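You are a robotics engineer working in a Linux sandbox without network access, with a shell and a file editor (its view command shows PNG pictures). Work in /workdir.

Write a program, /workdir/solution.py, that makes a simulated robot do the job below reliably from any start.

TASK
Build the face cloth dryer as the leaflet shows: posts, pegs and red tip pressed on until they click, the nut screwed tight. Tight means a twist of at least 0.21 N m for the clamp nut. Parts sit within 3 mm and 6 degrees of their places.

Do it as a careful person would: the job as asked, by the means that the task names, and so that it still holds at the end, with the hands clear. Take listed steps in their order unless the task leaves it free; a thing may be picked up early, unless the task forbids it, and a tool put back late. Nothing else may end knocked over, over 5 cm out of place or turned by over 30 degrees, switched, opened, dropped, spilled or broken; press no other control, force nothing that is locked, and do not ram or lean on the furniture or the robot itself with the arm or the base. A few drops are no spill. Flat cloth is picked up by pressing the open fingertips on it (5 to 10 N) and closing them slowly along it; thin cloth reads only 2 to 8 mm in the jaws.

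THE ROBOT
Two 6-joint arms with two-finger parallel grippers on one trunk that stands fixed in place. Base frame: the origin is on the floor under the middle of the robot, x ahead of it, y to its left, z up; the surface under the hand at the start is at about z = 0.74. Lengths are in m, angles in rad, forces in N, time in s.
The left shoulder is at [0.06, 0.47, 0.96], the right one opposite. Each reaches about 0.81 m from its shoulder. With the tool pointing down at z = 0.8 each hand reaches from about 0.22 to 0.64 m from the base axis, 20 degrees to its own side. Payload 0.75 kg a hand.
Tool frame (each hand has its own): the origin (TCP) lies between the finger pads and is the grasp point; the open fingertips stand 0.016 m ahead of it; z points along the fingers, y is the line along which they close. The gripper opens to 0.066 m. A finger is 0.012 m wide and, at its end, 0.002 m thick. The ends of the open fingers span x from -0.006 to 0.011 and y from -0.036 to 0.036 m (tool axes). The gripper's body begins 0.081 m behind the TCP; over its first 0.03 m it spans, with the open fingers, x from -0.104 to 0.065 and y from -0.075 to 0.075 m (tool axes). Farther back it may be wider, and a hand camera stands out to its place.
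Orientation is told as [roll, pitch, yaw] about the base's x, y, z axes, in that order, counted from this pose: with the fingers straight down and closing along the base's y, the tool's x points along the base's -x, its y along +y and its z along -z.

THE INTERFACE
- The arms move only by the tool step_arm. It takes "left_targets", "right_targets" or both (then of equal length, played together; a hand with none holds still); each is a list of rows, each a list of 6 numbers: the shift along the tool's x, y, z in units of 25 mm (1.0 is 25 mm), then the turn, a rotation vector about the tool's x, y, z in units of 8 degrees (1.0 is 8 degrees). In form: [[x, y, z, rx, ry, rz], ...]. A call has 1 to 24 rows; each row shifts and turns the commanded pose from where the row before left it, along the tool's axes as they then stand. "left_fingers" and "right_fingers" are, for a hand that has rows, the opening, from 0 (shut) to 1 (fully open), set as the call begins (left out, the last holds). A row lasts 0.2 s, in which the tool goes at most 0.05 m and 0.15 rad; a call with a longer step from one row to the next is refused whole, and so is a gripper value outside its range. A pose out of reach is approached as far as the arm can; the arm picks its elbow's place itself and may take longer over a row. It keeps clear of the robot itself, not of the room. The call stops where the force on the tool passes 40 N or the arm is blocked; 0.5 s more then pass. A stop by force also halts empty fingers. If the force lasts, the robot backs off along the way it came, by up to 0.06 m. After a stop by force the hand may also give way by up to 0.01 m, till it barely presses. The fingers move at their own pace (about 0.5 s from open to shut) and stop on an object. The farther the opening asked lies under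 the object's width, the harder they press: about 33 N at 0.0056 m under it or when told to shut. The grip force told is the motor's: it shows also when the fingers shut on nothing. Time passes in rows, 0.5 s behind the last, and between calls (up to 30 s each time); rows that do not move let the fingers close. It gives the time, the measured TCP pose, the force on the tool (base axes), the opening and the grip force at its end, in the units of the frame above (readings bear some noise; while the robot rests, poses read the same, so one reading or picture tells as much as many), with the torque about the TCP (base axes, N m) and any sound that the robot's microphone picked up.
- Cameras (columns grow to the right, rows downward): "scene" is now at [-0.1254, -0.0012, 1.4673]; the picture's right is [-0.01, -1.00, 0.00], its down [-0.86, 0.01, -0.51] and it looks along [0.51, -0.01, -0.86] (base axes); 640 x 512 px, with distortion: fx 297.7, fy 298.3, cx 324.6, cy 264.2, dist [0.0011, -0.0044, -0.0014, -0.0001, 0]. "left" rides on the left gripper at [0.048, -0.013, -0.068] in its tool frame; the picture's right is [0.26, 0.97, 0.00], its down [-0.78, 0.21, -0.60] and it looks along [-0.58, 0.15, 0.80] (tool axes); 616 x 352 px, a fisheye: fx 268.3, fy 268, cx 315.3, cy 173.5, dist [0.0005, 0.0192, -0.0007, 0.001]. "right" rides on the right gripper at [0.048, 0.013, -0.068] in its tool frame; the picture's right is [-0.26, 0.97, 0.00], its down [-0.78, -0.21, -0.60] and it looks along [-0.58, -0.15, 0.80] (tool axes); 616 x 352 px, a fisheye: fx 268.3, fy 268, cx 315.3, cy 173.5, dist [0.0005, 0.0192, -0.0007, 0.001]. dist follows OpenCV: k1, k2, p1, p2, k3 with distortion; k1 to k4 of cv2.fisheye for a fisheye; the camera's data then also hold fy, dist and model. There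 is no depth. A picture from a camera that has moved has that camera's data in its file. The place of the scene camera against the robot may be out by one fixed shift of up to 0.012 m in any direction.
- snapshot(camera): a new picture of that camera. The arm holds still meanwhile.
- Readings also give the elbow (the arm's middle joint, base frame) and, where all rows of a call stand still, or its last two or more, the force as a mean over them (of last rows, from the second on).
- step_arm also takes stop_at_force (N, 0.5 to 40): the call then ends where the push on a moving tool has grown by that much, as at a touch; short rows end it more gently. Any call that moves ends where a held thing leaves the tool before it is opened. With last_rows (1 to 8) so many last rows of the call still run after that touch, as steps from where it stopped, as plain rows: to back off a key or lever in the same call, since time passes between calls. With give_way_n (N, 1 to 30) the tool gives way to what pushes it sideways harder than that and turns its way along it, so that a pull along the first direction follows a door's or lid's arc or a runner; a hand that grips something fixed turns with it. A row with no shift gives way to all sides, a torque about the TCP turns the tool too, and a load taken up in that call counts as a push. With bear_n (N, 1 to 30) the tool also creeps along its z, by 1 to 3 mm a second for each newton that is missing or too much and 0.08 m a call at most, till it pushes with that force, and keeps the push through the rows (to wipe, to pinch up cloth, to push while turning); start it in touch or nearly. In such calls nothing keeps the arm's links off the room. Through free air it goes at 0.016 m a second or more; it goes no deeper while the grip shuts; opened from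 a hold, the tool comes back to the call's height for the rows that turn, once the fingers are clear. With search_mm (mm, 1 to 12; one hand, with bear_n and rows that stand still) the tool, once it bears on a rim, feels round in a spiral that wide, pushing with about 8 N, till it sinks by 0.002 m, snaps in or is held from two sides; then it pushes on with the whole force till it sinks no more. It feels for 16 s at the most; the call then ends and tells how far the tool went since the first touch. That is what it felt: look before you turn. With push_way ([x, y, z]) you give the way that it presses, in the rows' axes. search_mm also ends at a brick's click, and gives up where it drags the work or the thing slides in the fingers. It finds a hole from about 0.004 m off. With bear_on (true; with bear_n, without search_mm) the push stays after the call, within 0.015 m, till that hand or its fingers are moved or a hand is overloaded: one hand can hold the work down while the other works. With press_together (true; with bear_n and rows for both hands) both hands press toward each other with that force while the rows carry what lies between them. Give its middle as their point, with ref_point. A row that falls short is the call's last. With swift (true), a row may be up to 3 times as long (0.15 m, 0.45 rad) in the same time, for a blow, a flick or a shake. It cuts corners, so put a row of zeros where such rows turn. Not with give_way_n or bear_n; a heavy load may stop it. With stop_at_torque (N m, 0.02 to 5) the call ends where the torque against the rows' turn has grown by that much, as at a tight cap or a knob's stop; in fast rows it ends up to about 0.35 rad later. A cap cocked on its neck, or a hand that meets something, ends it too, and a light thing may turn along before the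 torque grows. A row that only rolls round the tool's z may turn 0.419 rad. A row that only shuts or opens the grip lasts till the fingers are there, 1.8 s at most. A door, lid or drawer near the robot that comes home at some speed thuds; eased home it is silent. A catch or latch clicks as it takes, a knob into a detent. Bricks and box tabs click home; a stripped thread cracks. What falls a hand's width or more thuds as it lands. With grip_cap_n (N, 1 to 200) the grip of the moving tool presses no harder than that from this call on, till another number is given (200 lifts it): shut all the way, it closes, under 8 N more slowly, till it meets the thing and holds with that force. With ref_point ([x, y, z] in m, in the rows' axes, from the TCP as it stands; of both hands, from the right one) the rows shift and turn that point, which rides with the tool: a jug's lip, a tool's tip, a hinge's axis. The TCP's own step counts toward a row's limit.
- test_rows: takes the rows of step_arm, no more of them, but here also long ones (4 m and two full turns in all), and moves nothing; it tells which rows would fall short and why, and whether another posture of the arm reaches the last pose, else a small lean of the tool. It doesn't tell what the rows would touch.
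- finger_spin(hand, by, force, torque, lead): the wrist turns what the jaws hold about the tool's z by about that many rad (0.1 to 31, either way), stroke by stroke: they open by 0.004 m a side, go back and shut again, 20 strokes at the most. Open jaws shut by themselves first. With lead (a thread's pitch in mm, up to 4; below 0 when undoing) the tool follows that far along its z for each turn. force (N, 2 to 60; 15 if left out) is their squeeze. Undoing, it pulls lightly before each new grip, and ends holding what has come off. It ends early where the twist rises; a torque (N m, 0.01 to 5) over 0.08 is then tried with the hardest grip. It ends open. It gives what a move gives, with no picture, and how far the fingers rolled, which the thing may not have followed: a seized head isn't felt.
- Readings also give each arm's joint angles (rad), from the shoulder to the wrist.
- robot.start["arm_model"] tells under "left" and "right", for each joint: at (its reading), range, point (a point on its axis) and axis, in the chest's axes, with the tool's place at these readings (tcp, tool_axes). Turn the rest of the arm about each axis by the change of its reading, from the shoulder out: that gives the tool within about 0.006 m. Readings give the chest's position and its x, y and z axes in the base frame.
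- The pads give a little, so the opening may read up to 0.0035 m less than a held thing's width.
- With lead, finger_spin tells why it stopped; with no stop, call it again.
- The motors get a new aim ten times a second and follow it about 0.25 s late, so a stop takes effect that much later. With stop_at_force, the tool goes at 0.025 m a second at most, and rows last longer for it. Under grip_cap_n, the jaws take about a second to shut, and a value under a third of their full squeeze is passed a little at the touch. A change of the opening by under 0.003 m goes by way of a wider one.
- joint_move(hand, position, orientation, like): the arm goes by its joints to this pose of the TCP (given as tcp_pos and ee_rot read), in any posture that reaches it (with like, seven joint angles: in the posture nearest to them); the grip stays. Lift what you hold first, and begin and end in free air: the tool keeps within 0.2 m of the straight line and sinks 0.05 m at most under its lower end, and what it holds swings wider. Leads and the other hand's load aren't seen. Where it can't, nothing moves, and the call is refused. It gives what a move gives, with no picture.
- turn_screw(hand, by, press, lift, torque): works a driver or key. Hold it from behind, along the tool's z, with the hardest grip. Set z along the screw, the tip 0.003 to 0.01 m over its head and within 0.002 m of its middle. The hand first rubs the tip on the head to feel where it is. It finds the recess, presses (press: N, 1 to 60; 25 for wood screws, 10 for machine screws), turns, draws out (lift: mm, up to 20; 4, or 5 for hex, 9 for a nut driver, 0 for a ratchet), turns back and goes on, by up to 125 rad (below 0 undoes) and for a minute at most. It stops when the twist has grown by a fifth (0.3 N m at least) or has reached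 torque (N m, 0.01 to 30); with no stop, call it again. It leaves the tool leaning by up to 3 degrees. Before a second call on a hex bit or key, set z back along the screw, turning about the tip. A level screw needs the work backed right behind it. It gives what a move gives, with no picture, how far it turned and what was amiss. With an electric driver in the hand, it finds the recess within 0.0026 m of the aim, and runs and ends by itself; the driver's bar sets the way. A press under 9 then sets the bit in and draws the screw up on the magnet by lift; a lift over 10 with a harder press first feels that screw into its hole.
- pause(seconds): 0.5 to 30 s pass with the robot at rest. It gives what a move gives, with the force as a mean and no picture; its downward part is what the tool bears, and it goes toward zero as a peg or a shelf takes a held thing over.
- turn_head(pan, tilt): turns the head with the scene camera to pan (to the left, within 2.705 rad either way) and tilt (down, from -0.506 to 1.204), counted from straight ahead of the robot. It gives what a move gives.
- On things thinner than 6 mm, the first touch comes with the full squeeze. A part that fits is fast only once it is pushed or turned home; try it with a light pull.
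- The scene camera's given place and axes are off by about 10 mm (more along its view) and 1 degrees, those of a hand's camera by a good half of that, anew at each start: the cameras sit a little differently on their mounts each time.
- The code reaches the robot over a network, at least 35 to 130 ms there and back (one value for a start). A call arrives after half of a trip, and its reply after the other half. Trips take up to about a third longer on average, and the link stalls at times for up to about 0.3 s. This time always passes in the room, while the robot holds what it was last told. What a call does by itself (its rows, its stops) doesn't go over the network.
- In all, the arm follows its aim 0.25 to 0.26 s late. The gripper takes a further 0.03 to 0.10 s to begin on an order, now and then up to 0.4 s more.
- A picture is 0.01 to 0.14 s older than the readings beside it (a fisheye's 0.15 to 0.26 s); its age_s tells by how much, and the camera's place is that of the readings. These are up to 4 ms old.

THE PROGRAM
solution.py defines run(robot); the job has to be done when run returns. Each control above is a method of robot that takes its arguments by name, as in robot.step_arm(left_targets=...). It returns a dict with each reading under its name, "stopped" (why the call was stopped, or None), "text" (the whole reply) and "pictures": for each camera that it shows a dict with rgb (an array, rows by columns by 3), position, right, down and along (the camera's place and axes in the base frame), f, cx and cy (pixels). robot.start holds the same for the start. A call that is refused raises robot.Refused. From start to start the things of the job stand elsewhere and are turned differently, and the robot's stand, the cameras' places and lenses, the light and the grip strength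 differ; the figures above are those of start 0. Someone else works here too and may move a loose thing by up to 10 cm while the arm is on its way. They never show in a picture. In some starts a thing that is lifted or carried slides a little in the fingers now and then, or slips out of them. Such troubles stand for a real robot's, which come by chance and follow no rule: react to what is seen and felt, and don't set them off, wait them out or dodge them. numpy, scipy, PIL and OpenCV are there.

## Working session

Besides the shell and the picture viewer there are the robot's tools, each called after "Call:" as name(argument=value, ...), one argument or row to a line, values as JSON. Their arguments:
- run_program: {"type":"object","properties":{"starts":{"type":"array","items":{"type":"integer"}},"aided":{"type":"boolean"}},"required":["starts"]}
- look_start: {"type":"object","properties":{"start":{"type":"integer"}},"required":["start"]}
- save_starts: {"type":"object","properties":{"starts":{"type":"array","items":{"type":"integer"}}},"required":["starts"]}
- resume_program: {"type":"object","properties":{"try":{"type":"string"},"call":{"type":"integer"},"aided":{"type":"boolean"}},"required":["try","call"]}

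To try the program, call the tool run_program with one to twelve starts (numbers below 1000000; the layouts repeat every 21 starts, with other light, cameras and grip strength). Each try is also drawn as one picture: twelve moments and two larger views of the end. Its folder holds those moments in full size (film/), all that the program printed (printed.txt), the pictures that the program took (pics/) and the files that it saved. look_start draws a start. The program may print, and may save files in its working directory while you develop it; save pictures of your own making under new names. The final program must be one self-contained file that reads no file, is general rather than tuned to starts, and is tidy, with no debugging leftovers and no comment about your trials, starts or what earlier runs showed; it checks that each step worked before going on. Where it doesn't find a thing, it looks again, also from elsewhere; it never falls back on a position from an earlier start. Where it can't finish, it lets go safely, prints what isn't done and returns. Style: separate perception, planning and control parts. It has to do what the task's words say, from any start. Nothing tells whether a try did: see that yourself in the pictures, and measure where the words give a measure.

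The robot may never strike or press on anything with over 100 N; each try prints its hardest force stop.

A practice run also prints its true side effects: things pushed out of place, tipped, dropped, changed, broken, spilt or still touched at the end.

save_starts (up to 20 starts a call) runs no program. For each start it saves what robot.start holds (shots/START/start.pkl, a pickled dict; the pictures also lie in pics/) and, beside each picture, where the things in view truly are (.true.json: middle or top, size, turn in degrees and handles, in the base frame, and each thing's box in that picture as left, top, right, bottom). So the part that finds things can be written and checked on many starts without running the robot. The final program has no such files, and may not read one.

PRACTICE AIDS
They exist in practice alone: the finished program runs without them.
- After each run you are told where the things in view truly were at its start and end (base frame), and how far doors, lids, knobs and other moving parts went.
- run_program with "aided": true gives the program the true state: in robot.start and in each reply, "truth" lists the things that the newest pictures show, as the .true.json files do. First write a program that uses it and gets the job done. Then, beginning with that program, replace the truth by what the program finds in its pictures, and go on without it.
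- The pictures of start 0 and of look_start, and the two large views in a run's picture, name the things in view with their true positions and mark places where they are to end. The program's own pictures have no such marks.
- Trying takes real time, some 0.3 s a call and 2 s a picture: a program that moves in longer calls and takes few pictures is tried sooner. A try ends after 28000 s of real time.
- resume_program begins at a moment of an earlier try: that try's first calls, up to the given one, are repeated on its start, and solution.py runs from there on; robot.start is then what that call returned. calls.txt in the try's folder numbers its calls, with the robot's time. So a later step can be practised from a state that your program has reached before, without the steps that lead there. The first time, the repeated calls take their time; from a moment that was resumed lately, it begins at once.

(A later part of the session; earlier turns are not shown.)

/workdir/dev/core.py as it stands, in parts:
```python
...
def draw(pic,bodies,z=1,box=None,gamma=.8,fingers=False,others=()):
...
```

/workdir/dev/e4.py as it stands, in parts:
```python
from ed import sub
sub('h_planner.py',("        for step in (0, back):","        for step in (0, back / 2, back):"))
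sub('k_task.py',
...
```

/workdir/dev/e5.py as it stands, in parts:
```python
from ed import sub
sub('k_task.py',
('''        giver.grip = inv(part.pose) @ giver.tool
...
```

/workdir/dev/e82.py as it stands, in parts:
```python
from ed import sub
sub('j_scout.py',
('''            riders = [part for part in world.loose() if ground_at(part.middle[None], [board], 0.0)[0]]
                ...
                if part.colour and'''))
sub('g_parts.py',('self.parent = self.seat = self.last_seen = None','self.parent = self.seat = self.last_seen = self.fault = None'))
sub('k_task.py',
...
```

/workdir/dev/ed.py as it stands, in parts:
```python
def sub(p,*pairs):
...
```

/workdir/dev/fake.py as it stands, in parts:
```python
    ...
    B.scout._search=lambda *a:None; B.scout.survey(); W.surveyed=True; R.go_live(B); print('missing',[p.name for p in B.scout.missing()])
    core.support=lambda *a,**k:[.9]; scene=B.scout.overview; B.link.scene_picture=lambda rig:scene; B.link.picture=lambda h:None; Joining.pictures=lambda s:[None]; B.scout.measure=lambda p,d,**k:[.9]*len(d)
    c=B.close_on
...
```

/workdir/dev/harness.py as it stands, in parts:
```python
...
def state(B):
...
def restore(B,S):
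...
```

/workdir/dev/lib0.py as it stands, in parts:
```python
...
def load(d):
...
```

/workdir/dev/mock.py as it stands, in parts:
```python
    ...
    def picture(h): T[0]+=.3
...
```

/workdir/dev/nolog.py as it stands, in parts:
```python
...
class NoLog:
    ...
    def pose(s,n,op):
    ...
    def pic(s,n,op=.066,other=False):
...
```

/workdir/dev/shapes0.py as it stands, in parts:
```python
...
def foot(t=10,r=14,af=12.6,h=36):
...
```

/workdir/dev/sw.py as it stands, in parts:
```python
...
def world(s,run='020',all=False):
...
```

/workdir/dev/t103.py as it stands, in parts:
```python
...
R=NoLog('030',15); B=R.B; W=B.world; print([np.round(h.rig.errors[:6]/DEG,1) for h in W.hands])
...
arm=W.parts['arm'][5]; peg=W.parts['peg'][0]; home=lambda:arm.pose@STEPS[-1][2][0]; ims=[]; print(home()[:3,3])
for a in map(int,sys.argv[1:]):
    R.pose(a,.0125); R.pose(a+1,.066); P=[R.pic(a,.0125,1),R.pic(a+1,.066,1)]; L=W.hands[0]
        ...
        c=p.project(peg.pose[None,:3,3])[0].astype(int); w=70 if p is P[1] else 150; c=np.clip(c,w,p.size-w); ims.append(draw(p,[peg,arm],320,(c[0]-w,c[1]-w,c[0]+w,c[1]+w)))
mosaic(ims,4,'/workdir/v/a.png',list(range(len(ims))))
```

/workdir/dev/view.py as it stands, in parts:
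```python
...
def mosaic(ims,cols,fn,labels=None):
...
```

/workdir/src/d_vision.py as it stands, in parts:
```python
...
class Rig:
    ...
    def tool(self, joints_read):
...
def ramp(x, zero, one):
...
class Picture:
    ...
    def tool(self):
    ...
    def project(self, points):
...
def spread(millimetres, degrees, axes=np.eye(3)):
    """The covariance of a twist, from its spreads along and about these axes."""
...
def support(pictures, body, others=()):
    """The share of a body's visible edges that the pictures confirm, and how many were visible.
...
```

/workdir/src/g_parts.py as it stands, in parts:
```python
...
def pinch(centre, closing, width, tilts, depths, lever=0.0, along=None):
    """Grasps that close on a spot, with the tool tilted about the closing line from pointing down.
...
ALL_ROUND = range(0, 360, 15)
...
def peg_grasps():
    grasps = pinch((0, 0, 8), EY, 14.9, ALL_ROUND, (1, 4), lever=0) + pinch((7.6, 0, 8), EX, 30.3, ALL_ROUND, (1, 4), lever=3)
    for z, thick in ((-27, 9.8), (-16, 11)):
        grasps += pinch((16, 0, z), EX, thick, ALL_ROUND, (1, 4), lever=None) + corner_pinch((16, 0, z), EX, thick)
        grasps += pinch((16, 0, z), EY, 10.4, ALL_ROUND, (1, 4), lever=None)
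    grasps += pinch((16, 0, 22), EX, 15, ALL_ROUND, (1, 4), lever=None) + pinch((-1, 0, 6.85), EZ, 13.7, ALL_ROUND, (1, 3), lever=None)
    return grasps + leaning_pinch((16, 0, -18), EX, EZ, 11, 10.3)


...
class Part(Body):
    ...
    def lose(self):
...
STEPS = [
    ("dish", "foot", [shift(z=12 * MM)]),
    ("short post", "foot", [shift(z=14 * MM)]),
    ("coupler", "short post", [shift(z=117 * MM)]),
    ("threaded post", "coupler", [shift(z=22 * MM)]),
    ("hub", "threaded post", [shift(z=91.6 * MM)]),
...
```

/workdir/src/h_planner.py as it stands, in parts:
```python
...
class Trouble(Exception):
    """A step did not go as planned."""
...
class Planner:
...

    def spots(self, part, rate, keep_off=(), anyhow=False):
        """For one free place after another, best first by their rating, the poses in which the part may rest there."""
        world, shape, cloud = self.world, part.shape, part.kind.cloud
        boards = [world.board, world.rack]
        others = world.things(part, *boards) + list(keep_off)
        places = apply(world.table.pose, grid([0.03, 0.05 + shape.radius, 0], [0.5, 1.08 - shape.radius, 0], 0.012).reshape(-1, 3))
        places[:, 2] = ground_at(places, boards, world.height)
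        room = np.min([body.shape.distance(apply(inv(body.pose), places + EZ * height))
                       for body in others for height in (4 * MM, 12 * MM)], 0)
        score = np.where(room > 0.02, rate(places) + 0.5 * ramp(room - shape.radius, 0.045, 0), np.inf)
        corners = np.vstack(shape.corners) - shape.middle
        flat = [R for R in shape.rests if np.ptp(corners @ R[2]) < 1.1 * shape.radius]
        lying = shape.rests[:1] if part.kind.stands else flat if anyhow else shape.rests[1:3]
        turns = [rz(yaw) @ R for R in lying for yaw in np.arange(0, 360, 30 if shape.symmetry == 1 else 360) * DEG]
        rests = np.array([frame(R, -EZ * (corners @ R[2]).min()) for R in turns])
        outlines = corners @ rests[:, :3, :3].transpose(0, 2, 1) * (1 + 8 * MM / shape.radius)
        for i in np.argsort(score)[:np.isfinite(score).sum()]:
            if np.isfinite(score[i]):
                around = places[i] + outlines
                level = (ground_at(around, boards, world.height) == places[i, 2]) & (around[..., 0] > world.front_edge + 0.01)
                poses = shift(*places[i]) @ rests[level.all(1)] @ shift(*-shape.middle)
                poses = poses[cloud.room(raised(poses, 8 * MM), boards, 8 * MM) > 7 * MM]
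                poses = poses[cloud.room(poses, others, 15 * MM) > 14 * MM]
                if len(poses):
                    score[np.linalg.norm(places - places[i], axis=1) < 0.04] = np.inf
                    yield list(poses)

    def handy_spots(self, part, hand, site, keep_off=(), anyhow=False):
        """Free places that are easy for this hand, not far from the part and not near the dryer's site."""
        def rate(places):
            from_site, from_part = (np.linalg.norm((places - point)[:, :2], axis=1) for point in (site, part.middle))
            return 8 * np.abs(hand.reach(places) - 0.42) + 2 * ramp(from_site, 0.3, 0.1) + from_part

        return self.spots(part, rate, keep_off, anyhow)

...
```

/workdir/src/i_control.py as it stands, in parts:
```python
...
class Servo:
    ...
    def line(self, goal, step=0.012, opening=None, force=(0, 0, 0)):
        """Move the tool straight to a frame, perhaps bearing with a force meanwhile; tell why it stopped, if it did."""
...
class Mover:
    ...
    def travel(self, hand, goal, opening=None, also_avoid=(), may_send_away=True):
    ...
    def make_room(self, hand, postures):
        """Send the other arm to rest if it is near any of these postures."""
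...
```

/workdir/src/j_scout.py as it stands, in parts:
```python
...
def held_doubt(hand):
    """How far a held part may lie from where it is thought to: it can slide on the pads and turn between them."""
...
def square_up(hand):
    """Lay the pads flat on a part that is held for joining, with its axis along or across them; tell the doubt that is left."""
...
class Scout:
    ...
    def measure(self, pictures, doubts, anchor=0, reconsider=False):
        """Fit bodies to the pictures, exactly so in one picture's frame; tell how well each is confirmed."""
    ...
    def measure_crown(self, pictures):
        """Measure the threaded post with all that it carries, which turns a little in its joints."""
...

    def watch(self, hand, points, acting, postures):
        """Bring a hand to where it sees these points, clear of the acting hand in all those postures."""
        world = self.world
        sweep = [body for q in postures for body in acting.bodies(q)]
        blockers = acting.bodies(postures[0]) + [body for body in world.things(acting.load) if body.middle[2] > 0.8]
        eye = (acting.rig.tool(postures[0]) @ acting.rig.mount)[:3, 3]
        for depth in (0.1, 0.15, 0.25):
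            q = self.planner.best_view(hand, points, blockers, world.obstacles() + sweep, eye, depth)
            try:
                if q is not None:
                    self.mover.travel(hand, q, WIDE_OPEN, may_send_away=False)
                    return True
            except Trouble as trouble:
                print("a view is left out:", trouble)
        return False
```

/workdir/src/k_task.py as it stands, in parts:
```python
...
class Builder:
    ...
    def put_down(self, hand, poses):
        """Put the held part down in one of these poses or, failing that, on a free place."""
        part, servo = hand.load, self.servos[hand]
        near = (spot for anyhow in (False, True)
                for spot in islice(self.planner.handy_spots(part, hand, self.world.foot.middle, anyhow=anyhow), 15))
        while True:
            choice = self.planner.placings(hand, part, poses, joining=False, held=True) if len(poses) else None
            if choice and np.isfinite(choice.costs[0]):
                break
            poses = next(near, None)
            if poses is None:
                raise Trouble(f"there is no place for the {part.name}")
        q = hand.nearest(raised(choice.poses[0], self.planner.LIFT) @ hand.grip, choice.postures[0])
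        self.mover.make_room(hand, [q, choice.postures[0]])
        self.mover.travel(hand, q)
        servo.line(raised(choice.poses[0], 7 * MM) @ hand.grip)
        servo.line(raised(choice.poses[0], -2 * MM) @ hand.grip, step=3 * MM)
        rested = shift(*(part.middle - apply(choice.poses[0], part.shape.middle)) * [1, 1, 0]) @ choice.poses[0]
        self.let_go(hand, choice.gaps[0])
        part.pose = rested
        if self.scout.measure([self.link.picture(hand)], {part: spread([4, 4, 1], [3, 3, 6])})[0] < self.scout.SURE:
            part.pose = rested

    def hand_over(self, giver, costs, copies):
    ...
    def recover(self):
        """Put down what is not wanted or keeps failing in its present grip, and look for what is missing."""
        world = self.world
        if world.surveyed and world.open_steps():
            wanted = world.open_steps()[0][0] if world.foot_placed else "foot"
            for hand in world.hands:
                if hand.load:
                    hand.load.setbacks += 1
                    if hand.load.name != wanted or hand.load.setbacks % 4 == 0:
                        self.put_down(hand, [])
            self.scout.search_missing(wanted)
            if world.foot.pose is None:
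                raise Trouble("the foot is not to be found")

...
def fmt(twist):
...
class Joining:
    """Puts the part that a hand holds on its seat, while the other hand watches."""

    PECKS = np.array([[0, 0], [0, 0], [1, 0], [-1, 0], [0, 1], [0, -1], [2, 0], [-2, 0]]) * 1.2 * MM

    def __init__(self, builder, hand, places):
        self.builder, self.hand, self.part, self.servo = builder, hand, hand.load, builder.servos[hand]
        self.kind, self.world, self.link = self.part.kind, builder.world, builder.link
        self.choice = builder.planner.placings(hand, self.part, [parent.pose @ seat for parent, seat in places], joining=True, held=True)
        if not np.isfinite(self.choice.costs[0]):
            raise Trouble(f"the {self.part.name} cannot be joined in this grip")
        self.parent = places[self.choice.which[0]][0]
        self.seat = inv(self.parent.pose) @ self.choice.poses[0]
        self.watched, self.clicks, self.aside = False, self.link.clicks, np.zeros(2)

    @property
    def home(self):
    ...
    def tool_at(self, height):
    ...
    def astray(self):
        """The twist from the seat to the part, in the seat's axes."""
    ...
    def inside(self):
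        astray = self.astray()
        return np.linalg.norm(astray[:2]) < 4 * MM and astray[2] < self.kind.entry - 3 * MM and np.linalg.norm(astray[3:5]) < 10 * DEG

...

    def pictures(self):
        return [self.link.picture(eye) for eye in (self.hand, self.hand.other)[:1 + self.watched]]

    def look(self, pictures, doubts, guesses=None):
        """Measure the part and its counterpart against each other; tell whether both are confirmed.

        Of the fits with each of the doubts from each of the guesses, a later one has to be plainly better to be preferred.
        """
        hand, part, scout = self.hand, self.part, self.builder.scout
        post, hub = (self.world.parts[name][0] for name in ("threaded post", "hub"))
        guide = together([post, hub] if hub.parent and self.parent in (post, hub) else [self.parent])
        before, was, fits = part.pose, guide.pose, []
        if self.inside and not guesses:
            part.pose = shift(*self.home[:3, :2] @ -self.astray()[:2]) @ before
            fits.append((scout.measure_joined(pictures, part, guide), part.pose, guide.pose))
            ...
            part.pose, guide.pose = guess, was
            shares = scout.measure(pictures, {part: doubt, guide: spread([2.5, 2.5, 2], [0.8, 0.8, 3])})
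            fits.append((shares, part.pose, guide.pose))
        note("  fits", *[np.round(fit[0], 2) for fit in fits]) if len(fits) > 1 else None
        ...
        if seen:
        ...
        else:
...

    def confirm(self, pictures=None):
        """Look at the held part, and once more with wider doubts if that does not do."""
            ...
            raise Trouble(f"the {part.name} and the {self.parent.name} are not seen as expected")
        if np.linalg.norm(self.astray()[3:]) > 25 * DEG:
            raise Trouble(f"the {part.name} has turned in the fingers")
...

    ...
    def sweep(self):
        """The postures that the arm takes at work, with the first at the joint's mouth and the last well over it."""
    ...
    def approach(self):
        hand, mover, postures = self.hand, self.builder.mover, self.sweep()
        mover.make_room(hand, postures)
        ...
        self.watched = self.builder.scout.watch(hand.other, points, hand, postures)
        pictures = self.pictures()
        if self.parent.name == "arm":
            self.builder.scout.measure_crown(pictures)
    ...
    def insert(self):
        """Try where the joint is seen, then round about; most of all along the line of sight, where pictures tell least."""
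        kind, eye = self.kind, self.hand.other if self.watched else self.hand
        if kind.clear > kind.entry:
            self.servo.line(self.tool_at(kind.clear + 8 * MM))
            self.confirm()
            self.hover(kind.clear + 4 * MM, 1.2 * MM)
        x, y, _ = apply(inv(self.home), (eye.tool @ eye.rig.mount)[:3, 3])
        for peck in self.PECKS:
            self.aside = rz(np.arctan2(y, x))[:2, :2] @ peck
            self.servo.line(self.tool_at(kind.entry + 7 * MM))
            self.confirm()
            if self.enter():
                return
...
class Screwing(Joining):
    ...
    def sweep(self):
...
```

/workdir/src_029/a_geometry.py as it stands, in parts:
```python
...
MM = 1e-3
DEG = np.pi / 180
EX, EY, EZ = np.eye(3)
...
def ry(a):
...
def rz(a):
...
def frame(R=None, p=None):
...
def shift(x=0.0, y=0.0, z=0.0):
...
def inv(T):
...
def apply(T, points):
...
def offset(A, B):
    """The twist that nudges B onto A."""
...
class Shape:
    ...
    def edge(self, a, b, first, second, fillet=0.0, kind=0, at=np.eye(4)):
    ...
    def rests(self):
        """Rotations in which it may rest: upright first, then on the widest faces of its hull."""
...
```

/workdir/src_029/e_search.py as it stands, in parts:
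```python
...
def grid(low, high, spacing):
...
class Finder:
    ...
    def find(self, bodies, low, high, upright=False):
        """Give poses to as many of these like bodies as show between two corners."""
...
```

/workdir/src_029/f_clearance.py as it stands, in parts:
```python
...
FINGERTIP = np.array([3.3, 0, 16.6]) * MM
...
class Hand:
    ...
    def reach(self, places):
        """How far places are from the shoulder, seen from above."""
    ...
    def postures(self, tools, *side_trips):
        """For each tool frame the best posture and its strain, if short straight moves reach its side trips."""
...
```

```bash
cd /workdir/dev; cp -r ../src ../src_030; python - <<'E'
from ed import sub
sub('g_parts.py',("""    grasps = pinch((0, 0, 8), EY, 14.9, ALL_ROUND, (1, 4), lever=0) + pinch((7.6, 0, 8), EX, 30.3, ALL_ROUND, (1, 4), lever=3)
""",'''    """The dryer leans away under a push on its arm, and so pitches a peg that is held only by the sides of its socket."""
    grasps = pinch((0, 0, 8), EY, 14.9, ALL_ROUND, (1, 4), lever=60) + pinch((7.6, 0, 8), EX, 30.3, ALL_ROUND, (1, 4), lever=3)
'''))
sub('j_scout.py',('''    def watch(self, hand, points, acting, postures):
        """Bring a hand to where it sees these points, clear of the acting hand in all those postures."""
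''','''    def watch(self, hand, points, eye, acting, postures):
        """Bring a hand to where it sees these points across the sight from an eye, clear of the acting hand in all those postures."""
'''),("""        eye = (acting.rig.tool(postures[0]) @ acting.rig.mount)[:3, 3]
""",""))
sub('h_planner.py',
('''    def spots(self, part, rate, keep_off=(), anyhow=False):''','''    def ways_to_lie(self, hand):
        """Lists of turns in which to put the held part down: as it is best taken again, flat anyhow, and as low as the grip allows."""
        shape = hand.load.shape
        yield None
        if not hand.load.kind.stands:
            corners, turns = np.vstack(shape.corners) - shape.middle, Rotation.random(600, self.rng).as_matrix()
            yield [R for R in shape.rests if np.ptp(corners @ R[2]) < 1.1 * shape.radius]
            for steep in (0.65, 0.9):
                yield sorted(turns[turns[:, 2] @ hand.grip[:3, 2] < -steep], key=lambda R: np.ptp(corners @ R[2]))[:3]

    def spots(self, part, rate, keep_off=(), lying=None):'''),
("""        flat = [R for R in shape.rests if np.ptp(corners @ R[2]) < 1.1 * shape.radius]
        lying = shape.rests[:1] if part.kind.stands else flat if anyhow else shape.rests[1:3]
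""","""        lying = lying or (shape.rests[:1] if part.kind.stands else shape.rests[1:3])
"""),
("keep_off=(), anyhow=False):\n        \"\"\"Free places that are easy for this hand, not far from the part and not near the dryer's site.\"\"\"",
 "keep_off=(), lying=None):\n        \"\"\"Free places that are easy for this hand, not far from the part and not near the dryer's site or the table's edge.\"\"\""),
("""            return 8 * np.abs(hand.reach(places) - 0.42) + 2 * ramp(from_site, 0.3, 0.1) + from_part

        return self.spots(part, rate, keep_off, anyhow)""","""            at_edge = ramp(places[:, 0] - self.world.front_edge - part.shape.radius, 0.06, 0) * (3 if lying else 0.5)
            return 8 * np.abs(hand.reach(places) - 0.42) + 2 * ramp(from_site, 0.3, 0.1) + from_part + at_edge

        return self.spots(part, rate, keep_off, lying)"""))
sub('k_task.py',
("""        near = (spot for anyhow in (False, True)
                for spot in islice(self.planner.handy_spots(part, hand, self.world.foot.middle, anyhow=anyhow), 15))
""","""        near = (spot for lying in self.planner.ways_to_lie(hand)
                for spot in islice(self.planner.handy_spots(part, hand, self.world.foot.middle, lying=lying), 12))
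"""),
("""        if self.scout.measure([self.link.picture(hand)], {part: spread([4, 4, 1], [3, 3, 6])})[0] < self.scout.SURE:
            part.pose = rested
""","""        if max(R[2] @ rested[2, :3] for R in part.shape.rests) < 0.999:
            part.lose()
        elif self.scout.measure([self.link.picture(hand)], {part: spread([4, 4, 1], [3, 3, 6])})[0] < self.scout.SURE:
            part.pose = rested
"""),
("""                    if hand.load.name != wanted or hand.load.setbacks % 4 == 0:""","""                    if hand.load.name != wanted or hand.load.colour and hand.load.setbacks % 4 == 0:"""),
("np.linalg.norm(astray[:2]) < 4 * MM and astray[2] < self.kind.entry - 3 * MM","np.linalg.norm(astray[:2]) < 5 * MM and astray[2] < self.kind.entry - 3 * MM"),
("""        self.watched, self.clicks, self.aside = False, self.link.clicks, np.zeros(2)
""","""        self.watched, self.clicks, self.aside = False, self.link.clicks, np.zeros(2)
        self.postures = self.sweep()
"""),
(("    def pictures(self):\n","    def look(self"),'''    def watch(self, eye):
        """Bring the other hand to where it sees the joint across the sight from this eye; tell whether it got there."""
        points = apply(self.home, grid([-0.006, -0.006, 0.004], [0.006, 0.006, self.kind.entry + 0.016], 0.012).reshape(-1, 3))
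        there = self.builder.scout.watch(self.hand.other, points, eye, self.hand, self.postures)
        self.watched |= there
        return there

    def pictures(self, wider=False):
        """A picture from each hand and, if asked, one more from elsewhere."""
        pictures = [self.link.picture(eye) for eye in (self.hand, self.hand.other)[:1 + self.watched]]
        if wider and self.watch(pictures[-1].pose[:3, 3]):
            pictures.append(self.link.picture(self.hand.other))
        return pictures

'''),
("""            shares = scout.measure(pictures, {part: doubt, guide: spread([2.5, 2.5, 2], [0.8, 0.8, 3])})
""","""            both = {part: doubt, guide: spread([2.5, 2.5, 2], [0.8, 0.8, 3])}
            shares = scout.measure(pictures[::-1], both, anchor=-1) if guesses else scout.measure(pictures, both)
"""),
(("    def confirm(self","        if np.linalg.norm(self.astray()[3:]) > 25"),'''    def find(self, pictures):
        """Look for the held part, with ever wider doubts."""
        hand, doubt = self.hand, square_up(self.hand)
        pads = hand.tool @ shift(*FINGERTIP - EZ * 4 * MM)
        turned = [pads @ frame(ry(angle * DEG)) @ inv(pads) @ self.part.pose for angle in (20, -20, 40, -40)]
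        return (self.look(pictures, [doubt / 16, doubt]) or self.look(pictures, [4 * doubt, 9 * held_doubt(hand)])
                or self.look(pictures, [2 * doubt], turned))

    def confirm(self, pictures=None):
        """Measure the held part against its counterpart, and make sure that it can still be joined."""
        hand, part = self.hand, self.part
        if not (self.find(pictures or self.pictures()) or self.find(self.pictures(wider=True))):
            raise Trouble(f"the {part.name} and the {self.parent.name} are not seen as expected")
'''),
(("        hand, mover, postures = self.hand, self.builder.mover, self.sweep()","        pictures = self.pictures()\n        if self.parent.name"),'''        hand, mover = self.hand, self.builder.mover
        mover.make_room(hand, self.postures)
        mover.travel(hand, self.postures[-1])
        self.watch((hand.rig.tool(self.postures[0]) @ hand.rig.mount)[:3, 3])
'''),
("""        x, y, _ = apply(inv(self.home), (eye.tool @ eye.rig.mount)[:3, 3])
        for peck in self.PECKS:
            self.aside = rz(np.arctan2(y, x))[:2, :2] @ peck
            self.servo.line(self.tool_at(kind.entry + 7 * MM))
            self.confirm()
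""","""        for i, self.aside in enumerate(self.PECKS):
            self.servo.line(self.tool_at(kind.entry + 7 * MM))
            self.confirm(self.pictures(wider=i or self.part.setbacks))
"""),
('''        """Try where the joint is seen, then round about; most of all along the line of sight, where pictures tell least."""
        kind, eye = self.kind, self.hand.other if self.watched else self.hand
''','''        """Try where the joint is seen, then where it is seen from more sides, then round about."""
        kind = self.kind
'''),
("PECKS = np.array([[0, 0], [0, 0], [1, 0], [-1, 0], [0, 1], [0, -1], [2, 0], [-2, 0]]) * 1.2 * MM","PECKS = np.array([[0, 0], [0, 0], [0, 0], [1, 0], [-1, 0], [0, 1], [0, -1]]) * 1.6 * MM"),
("""            self.confirm()
            if not self.inside:
                raise""","""            self.confirm()
            if not self.inside:
                self.confirm(self.pictures(wider=True))
            if not self.inside:
                raise"""))
E
sed -i 's/pictures=lambda s:\[None\]/pictures=lambda s,wider=False:[None]/' mock.py fake.py
cat > t105.py <<'E'
exec(open('t103.py').read().split("for a in map")[0])
core.note=lambda *w:print('   ',*w) if len(sys.argv)>1 else None
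L=W.hands[0]; J=Joining.__new__(Joining); J.builder,J.hand,J.part,J.kind,J.world,J.parent,J.seat,J.watched,J.aside=B,L,peg,peg.kind,W,arm,STEPS[-1][2][0],True,np.zeros(2)
for a in [1237,1240,1248,1253,1259,1265,1270,1275,1279]:
    R.pose(a,.0125); R.pose(a+1,.066); P=[R.pic(a,.0125,1),R.pic(a+1,.066,1)]
    if peg.pose is None: peg.pose=frame(home()[:3,:3],apply(L.tool,FINGERTIP-EZ*.002))@shift(z=-.008); L.grip=inv(peg.pose)@L.tool
    L.load=peg; peg.pose=L.tool@inv(L.grip)
    if a==1237 or a>1260: B.scout.measure_crown(P)
    t=time.time(); print(a,J.find(P),fmt(J.astray()),J.inside,np.round(apply(L.grip,FINGERTIP)/MM,1),'%.1fs'%(time.time()-t))
    if a>1250:
      for p in P:
        c=p.project(peg.pose[None,:3,3])[0].astype(int); w=70 if p is P[1] else 150; c=np.clip(c,w,p.size-w); ims.append(draw(p,[peg,arm],320,(c[0]-w,c[1]-w,c[0]+w,c[1]+w)))
mosaic(ims,4,'/workdir/v/a.png',list(range(len(ims))))
E
python t105.py
```

```text
[array([-0.2,  0. ,  0.2,  1.7,  1.7,  0.5]), array([ 0.1, -0. , -0.2,  1.5,  0.4, -7. ])]
[ 0.286 -0.09   1.014]
1237 True [-3.4 10.8 36.1 -5.6 -1.8 -0.4] False [-1.2  0.1  5.3] 0.5s
1240 True [-0.3  0.  22.7 -4.7 -1.9 -3.1] False [-4.7 -0.5  5.5] 0.5s
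1248 True [ 3.2  5.5  8.4 -5.8 -1.5 -0.2] False [-5.9 -0.2  5.7] 0.4s
1253 True [ 3.4  4.4  6.8 -7.2 -1.3  1.3] False [-5.3 -0.2  5.6] 0.8s
1259 False [  3.1  -0.6 -10.9  -6.9  -3.4   1.4] True [-5.3 -0.2  5.6] 2.2s
1265 False [-1.7  6.9 36.5 -7.5 -1.2 -0.5] False [-5.3 -0.2  5.6] 1.7s
1270 False [ 0.7  5.4 36.2 -7.5 -1.3 -2.7] False [-5.3 -0.2  5.6] 1.7s
1275 False [ 2.   4.4 36.2 -7.6 -1.2 -2.9] False [-5.3 -0.2  5.6] 1.7s
1279 False [ 1.5  4.4 36.8 -7.5 -1.  -2.2] False [-5.3 -0.2  5.6] 1.8s
```

View /workdir/v/a.png

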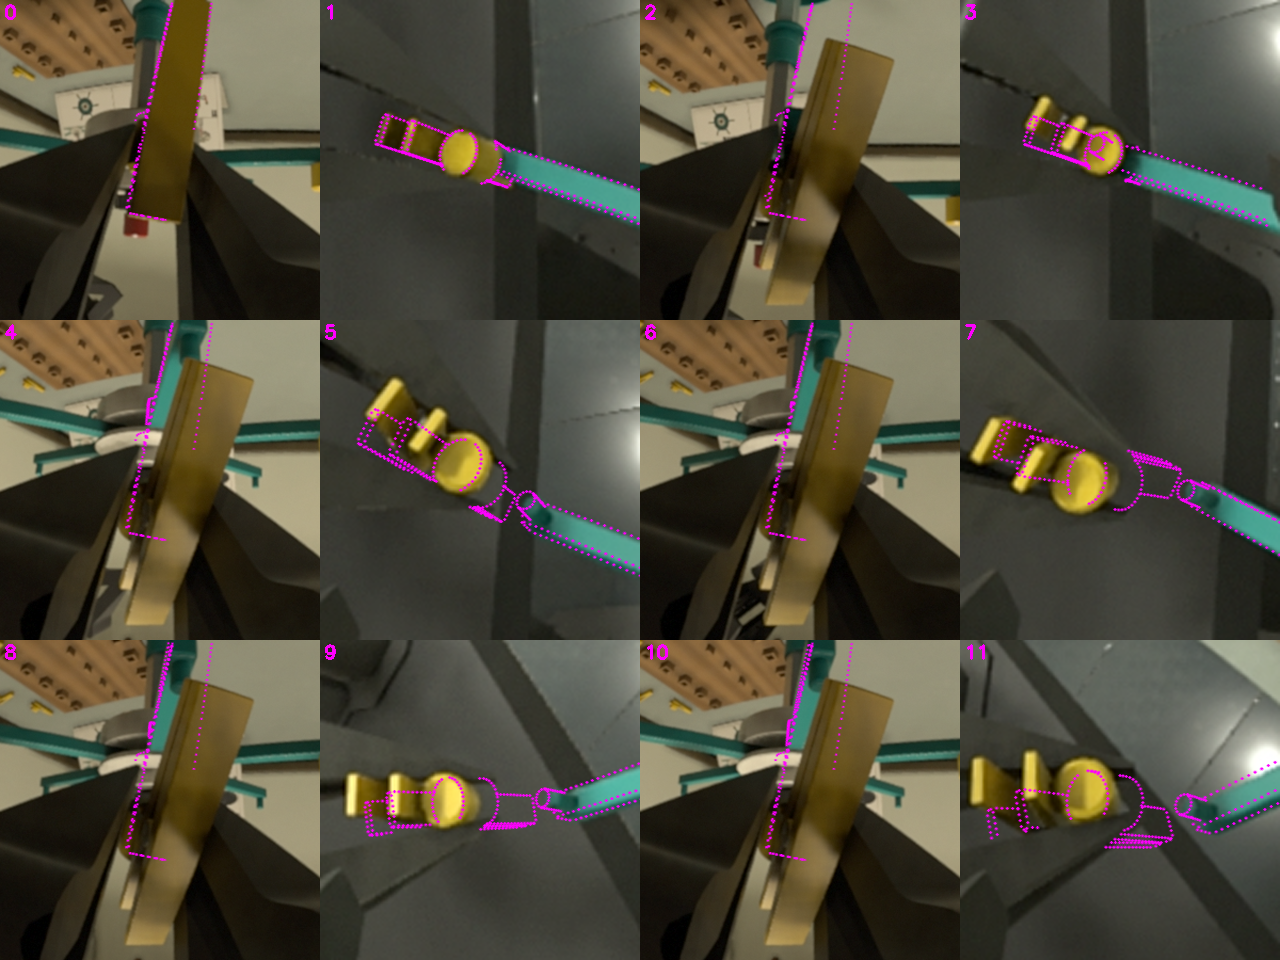

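```bash
cd /workdir/dev; cat > t106.py <<'E'
exec(open('t103.py').read().split("for a in map")[0])
L=W.hands[0]; J=Joining.__new__(Joining); J.builder,J.hand,J.part,J.kind,J.world,J.parent,J.seat,J.watched,J.aside=B,L,peg,peg.kind,W,arm,STEPS[-1][2][0],True,np.zeros(2)
H0=home(); hub=W.parts['hub'][0]; T0=hub.pose; S=state(B); grip=None
for seq in [(1146,1149,1159,1164),(1170,1173,1181),(1190,),(1199,1202,1212),(1217,1220,1230),(1237,1240,1248,1253)]:
  restore(B,S)
  for a in seq:
    R.pose(a,.0125); R.pose(a+1,.066); P=[R.pic(a,.0125,1),R.pic(a+1,.066,1)]
    if grip is None: grip=inv(frame(home()[:3,:3],apply(L.tool,FINGERTIP-EZ*.002))@shift(z=-.008))@L.tool
    L.load=peg; L.grip=grip; peg.pose=L.tool@inv(L.grip)
    if a==seq[0]: B.scout.measure_crown(P); print('crown: seat',fmt(offset(inv(H0)@home(),np.eye(4))))
    J.find(P); grip=L.grip; print(a,'astray',fmt(J.astray()),'seat',fmt(offset(inv(H0)@home(),np.eye(4))),'peg',fmt(offset(inv(H0)@peg.pose,np.eye(4))),'jit',fmt(P[1].jitter))
E
python t106.py
```

```text
[array([-0.2,  0. ,  0.2,  1.7,  1.7,  0.5]), array([ 0.1, -0. , -0.2,  1.5,  0.4, -7. ])]
[ 0.286 -0.09   1.014]
crown: seat [-0.3  2.6  2.7 -0.  -0.3  2.8]
1146 astray [ 6.  -1.9 27.4  1.4  0.5 -0.3] seat [-1.7  3.6  6.3 -0.9 -1.   3.6] peg [ 3.9  2.5 33.8  0.5 -0.5  3.4] jit [-0.2  2.1  0.8 -0.1  0.4 -0. ]
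1149 astray [ 4.9 -2.2 14.7  1.6  1.2  2.2] seat [-3.6  4.5 10.4 -1.7 -1.8  4.4] peg [ 1.   3.1 25.3 -0.3 -0.5  6.5] jit [ 1.   1.4  3.6 -0.1  0.3  0.5]
1159 astray [ 0.4 -0.7  2.5 -0.8  1.   3.3] seat [-2.6  2.9  8.6 -0.9 -2.6  4. ] peg [-2.3  2.2 11.2 -1.8 -1.6  7.3] jit [-0.4  2.3  1.3 -0.3  0.4 -0. ]
1164 astray [ 2.2 -1.2  3.1 -0.7  0.2  1.7] seat [-2.2  1.6  7.3 -0.8 -2.1  2.9] peg [ 0.   0.5 10.5 -1.6 -1.9  4.6] jit [ 0.1  1.3  2.5  0.   0.1 -0.1]
crown: seat [-1.9  0.3  1.1  0.3  0.3  2. ]
1170 astray [-4.9  7.5 36.  -1.9 -2.6  2.3] seat [ 2.2 -1.2  2.3  0.1 -0.1  1. ] peg [-2.9  6.1 38.2 -1.9 -2.7  3.3] jit [ 0.9 -0.3  4.6 -0.1  0.6  0.1]
1173 astray [-4.   3.3 21.7 -2.2 -1.5  1.2] seat [ 3.1 -2.2  1.5 -0.1 -0.   1.4] peg [-1.1  1.  23.2 -2.3 -1.5  2.6] jit [ 1.2 -0.1  4.  -0.1  0.7 -0.2]
1181 astray [-4.   4.5 11.4 -2.2 -1.   0.3] seat [ 3.5 -1.9  0.3 -0.2 -0.   2.5] peg [-0.6  2.4 11.7 -2.4 -1.1  2.8] jit [0.4 0.7 4.  0.  0.1 0.1]
crown: seat [-0.1  0.3  2.1  0.4  0.1  2.2]
1190 astray [ 0.2  1.6 33.6 -4.2 -2.9  2.3] seat [1.1 0.3 1.9 0.5 0.  1.4] peg [ 1.3  1.6 35.6 -3.7 -2.9  3.6] jit [ 0.   1.9  1.  -0.3  0.4  0.3]
crown: seat [-1.4  0.6  1.2  0.2  0.3  2.1]
1199 astray [-0.7 -0.5 30.  -4.4 -1.2  1.7] seat [-0.4  1.2  5.5 -0.3 -0.4  2.7] peg [-1.2  0.8 35.6 -4.7 -1.7  4.4] jit [ 0.8  2.4  1.8 -0.4  0.   0.7]
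1202 astray [ 1.8 -1.  13.4 -4.8 -1.7  0. ] seat [-1.3  1.2  7.6 -1.  -0.5  1.6] peg [ 0.5  0.5 21.  -5.8 -2.3  1.6] jit [ 0.8  1.7  1.1 -0.   0.5 -0.1]
1212 astray [ 2.4 -4.3 -2.6 -3.9  0.1 -0.1] seat [-0.2  1.4  8.8 -1.4 -1.3  2. ] peg [ 2.4 -2.9  6.4 -5.3 -1.2  1.8] jit [ 0.2  1.5  1.4  0.1  0.3 -0.3]
crown: seat [-0.7  1.1  2.6  0.2 -0.4  2.3]
1217 astray [-0.3  7.8 38.3 -5.4 -0.3  2.1] seat [ 0.3 -4.1  3.2 -0.2 -0.4 -0.6] peg [-0.2  3.9 41.5 -5.6 -0.6  1.5] jit [ 0.9  2.3  2.4  0.   0.4 -0.5]
1220 astray [-2.6  2.2 25.4 -3.9 -1.5  0.2] seat [ 0.8 -4.4  3.1 -0.5 -0.3 -0.9] peg [-1.9 -1.9 28.5 -4.4 -1.8 -0.7] jit [ 0.2  0.9  1.5  0.3  0.3 -0.6]
1230 astray [ 0.4 -0.5  4.  -4.1 -2.5 -1.7] seat [ 1.2 -1.9  1.4 -1.2 -0.3  1.8] peg [ 1.6 -2.3  5.4 -5.3 -2.9  0.1] jit [0.9 2.6 1.4 0.2 0.4 0.3]
crown: seat [-2.2 -0.   1.   0.3  0.3  2. ]
1237 astray [-2.2  9.8 34.8 -5.7 -2.   0.8] seat [ 0.6 -3.4  2.4 -0.1  0.1  0.6] peg [-1.6  6.5 37.3 -5.8 -2.   1.4] jit [-1.3  1.4  0.5  0.8  0.   0.2]
1240 astray [-3.8 -0.2 20.4 -5.1 -1.5 -2.8] seat [ 1.8 -2.8  3.7  0.2  0.1 -0.4] peg [-1.9 -3.  24.1 -4.9 -1.4 -3.2] jit [-1.   1.8  0.3 -0.5  0.7 -0.2]
1248 astray [-2.9  5.2  6.6 -6.3 -0.7 -0.9] seat [ 1.7 -5.3  3.7  0.1  0.  -1.4] peg [-1.  -0.1 10.3 -6.1 -0.6 -2.3] jit [ 0.5  1.1  1.1  0.1  0.2 -0. ]
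1253 astray [-2.5  3.7  5.  -6.4 -1.   2.4] seat [ 1.5 -9.1  4.1  0.1 -0.1 -3. ] peg [-0.8 -5.4  9.1 -6.3 -0.9 -0.6] jit [-0.4  0.8  1.4  0.8 -0.1  0.2]
```

```bash
cd /workdir/dev; cat > t107.py <<'E'
exec(open('t103.py').read().split("for a in map")[0])
L=W.hands[0]; rng=np.random.default_rng(0)
for a in (1259,1265,1270,1279):
    R.pose(a,.0125); R.pose(a+1,.066); P=[R.pic(a,.0125,1),R.pic(a+1,.066,1)]
    g=frame(np.array([[.69,-.02,-.72],[0,-1,0.02],[-.72,0,-.69]])); u,_,v=np.linalg.svd(g[:3,:3]); g=frame(u@v,[-.004,0,.0055])@shift(*-FINGERTIP)
    L.load=peg; L.grip=g; peg.pose=L.tool@inv(g); T=peg.pose; doubt=square_up(L); pads=L.tool@shift(*FINGERTIP-EZ*4*MM); res=[]
    for ang in range(-50,51,10):
      for order in (1,-1):
        peg.pose=pads@frame(ry(ang*DEG))@inv(pads)@T; r=B.scout.measure(P[::order],{peg:3*doubt},anchor=0 if order==1 else -1)[0]
        res.append((r,ang,order,fmt(offset(inv(pads)@peg.pose@shift(z=.008),inv(pads)@T@shift(z=.008))),peg.pose,P[1].jitter.copy(),[round(support([p],peg)[0],2) for p in P])); P[1].jitter=np.zeros(6)
    res.sort(key=lambda x:-x[0])
    for r in res[:4]: print(a,round(r[0],2),*r[1:4],r[6])
    peg.pose,P[1].jitter=res[0][4:6]
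    for p in P:
        c=p.project(peg.pose[None,:3,3])[0].astype(int); w=70 if p is P[1] else 150; c=np.clip(c,w,p.size-w); ims.append(draw(p,[peg],320,(c[0]-w,c[1]-w,c[0]+w,c[1]+w)))
mosaic(ims,4,'/workdir/v/a.png',list(range(len(ims))))
E
python t107.py
```

```text
[array([-0.2,  0. ,  0.2,  1.7,  1.7,  0.5]), array([ 0.1, -0. , -0.2,  1.5,  0.4, -7. ])]
[ 0.286 -0.09   1.014]
1259 0.41 20 -1 [-10.4   2.1  -7.5   5.2  37.3   2.6] [np.float64(0.34), np.float64(0.59)]
1259 0.34 50 1 [-6.4  1.5 -4.   1.5 49.8  0.6] [np.float64(0.28), np.float64(0.46)]
1259 0.32 10 -1 [-3.7  2.4 -5.3  4.8 32.7  3.5] [np.float64(0.22), np.float64(0.52)]
1259 0.31 -50 -1 [-10.6   0.9  -0.8   2.4 -49.4   0.4] [np.float64(0.31), np.float64(0.28)]
1265 0.37 50 1 [-10.7   0.3  -2.    3.3  38.    3.2] [np.float64(0.26), np.float64(0.53)]
1265 0.36 20 -1 [-10.6  -0.6  -3.9   7.   37.9   8.1] [np.float64(0.22), np.float64(0.62)]
1265 0.36 30 -1 [-9.4 -0.2 -6.5  5.1 41.1  6.2] [np.float64(0.26), np.float64(0.61)]
1265 0.34 40 -1 [-9.2 -0.5 -5.4  4.1 41.2  6.8] [np.float64(0.26), np.float64(0.56)]
1270 0.42 40 -1 [-11.1   1.   -4.5   6.4  36.2   6.4] [np.float64(0.26), np.float64(0.62)]
1270 0.38 30 1 [-9.6  1.1 -7.5  6.5 32.8  5.8] [np.float64(0.22), np.float64(0.59)]
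1270 0.35 30 -1 [-5.2 -0.1 -5.4  5.9 34.2  8. ] [np.float64(0.17), np.float64(0.58)]
1270 0.34 50 1 [-8.5  0.7 -3.   0.6 44.6  2.5] [np.float64(0.26), np.float64(0.43)]
1279 0.34 40 1 [-0.9  2.9 -7.1  3.3 35.1  1.5] [np.float64(0.24), np.float64(0.45)]
1279 0.33 40 -1 [-1.4  0.3 -6.3  3.1 43.1  5.5] [np.float64(0.16), np.float64(0.59)]
1279 0.33 10 -1 [ 6.4  0.7 -7.7  6.4 32.2  4.6] [np.float64(0.19), np.float64(0.51)]
1279 0.33 50 -1 [-7.6  0.2 -8.2  0.5 47.4  3. ] [np.float64(0.22), np.float64(0.46)]
```

View /workdir/v/a.png

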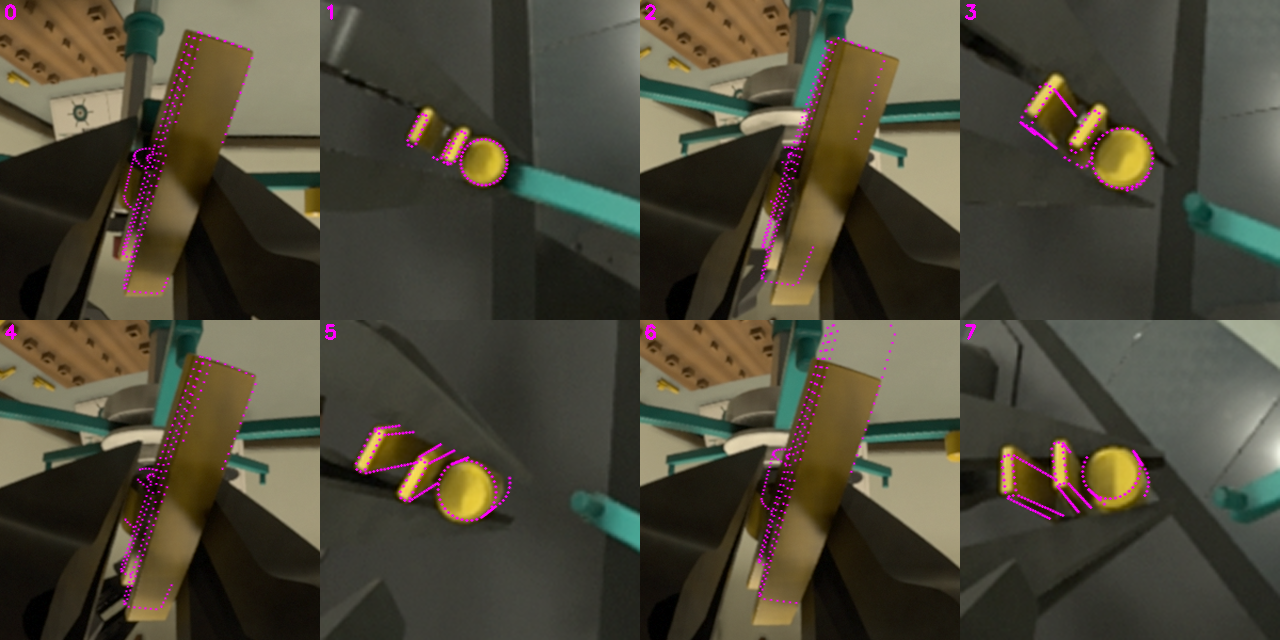

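```bash
cd /workdir; ls; ls src dev | head -200; wc -l src/*.py; free -m; nproc
```

```text
dev
pics
runs
shots
solution.py
src
src_029
src_030
start0
v
dev:
__pycache__
all.sh
arm0.py
build.py
cal0.pkl
cal21.pkl
cal42.pkl
core.py
e1.py
e2.py
e3.py
e4.py
e5.py
e80.py
e81.py
e82.py
ed.py
fake.py
fit0.py
found0.pkl
fv.py
go.sh
harness.py
jd.py
jn.py
kin0.py
lib0.py
mock.py
nl.py
nolog.py
pk.py
plot.py
pm.py
rd.py
rig0.pkl
rig0b.pkl
rs.py
sf.py
shapes0.py
sr.py
sum.py
sv.py
sw.py
t1.py
t10.py
t100.py
t101.py
t102.py
t103.py
t104.py
t105.py
t106.py
t107.py
t11.py
t12.py
t13.py
t14.py
t15.py
t16.py
t17.py
t18.py
t19.py
t2.py
t20.py
t21.py
t22.py
t23.py
t3.py
t30.py
t4.py
t40.py
t41.py
t42.py
t43.py
t44.py
t45.py
t5.py
t50.py
t51.py
t52.py
t6.py
t60.py
t61.py
t62.py
t63.py
t64.py
t65.py
t66.py
t67.py
t7.py
t70.py
t71.py
t8.py
t80.py
t81.py
t82.py
t9.py
t90.py
t91.py
t92.py
t93.py
t94.py
t95.py
t96.py
t97.py
t98.py
t99.py
top.py
view.py

src:
a_geometry.py
b_kinematics.py
c_shapes.py
d_vision.py
e_search.py
f_clearance.py
g_parts.py
h_planner.py
i_control.py
j_scout.py
k_task.py
   342 src/a_geometry.py
    72 src/b_kinematics.py
   181 src/c_shapes.py
   489 src/d_vision.py
   291 src/e_search.py
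   198 src/f_clearance.py
   170 src/g_parts.py
   442 src/h_planner.py
   321 src/i_control.py
   240 src/j_scout.py
   688 src/k_task.py
  3434 total
               total        used        free      shared  buff/cache   available
Mem:            3984         300        3748          13         119        3684
Swap:              0           0           0
2
```

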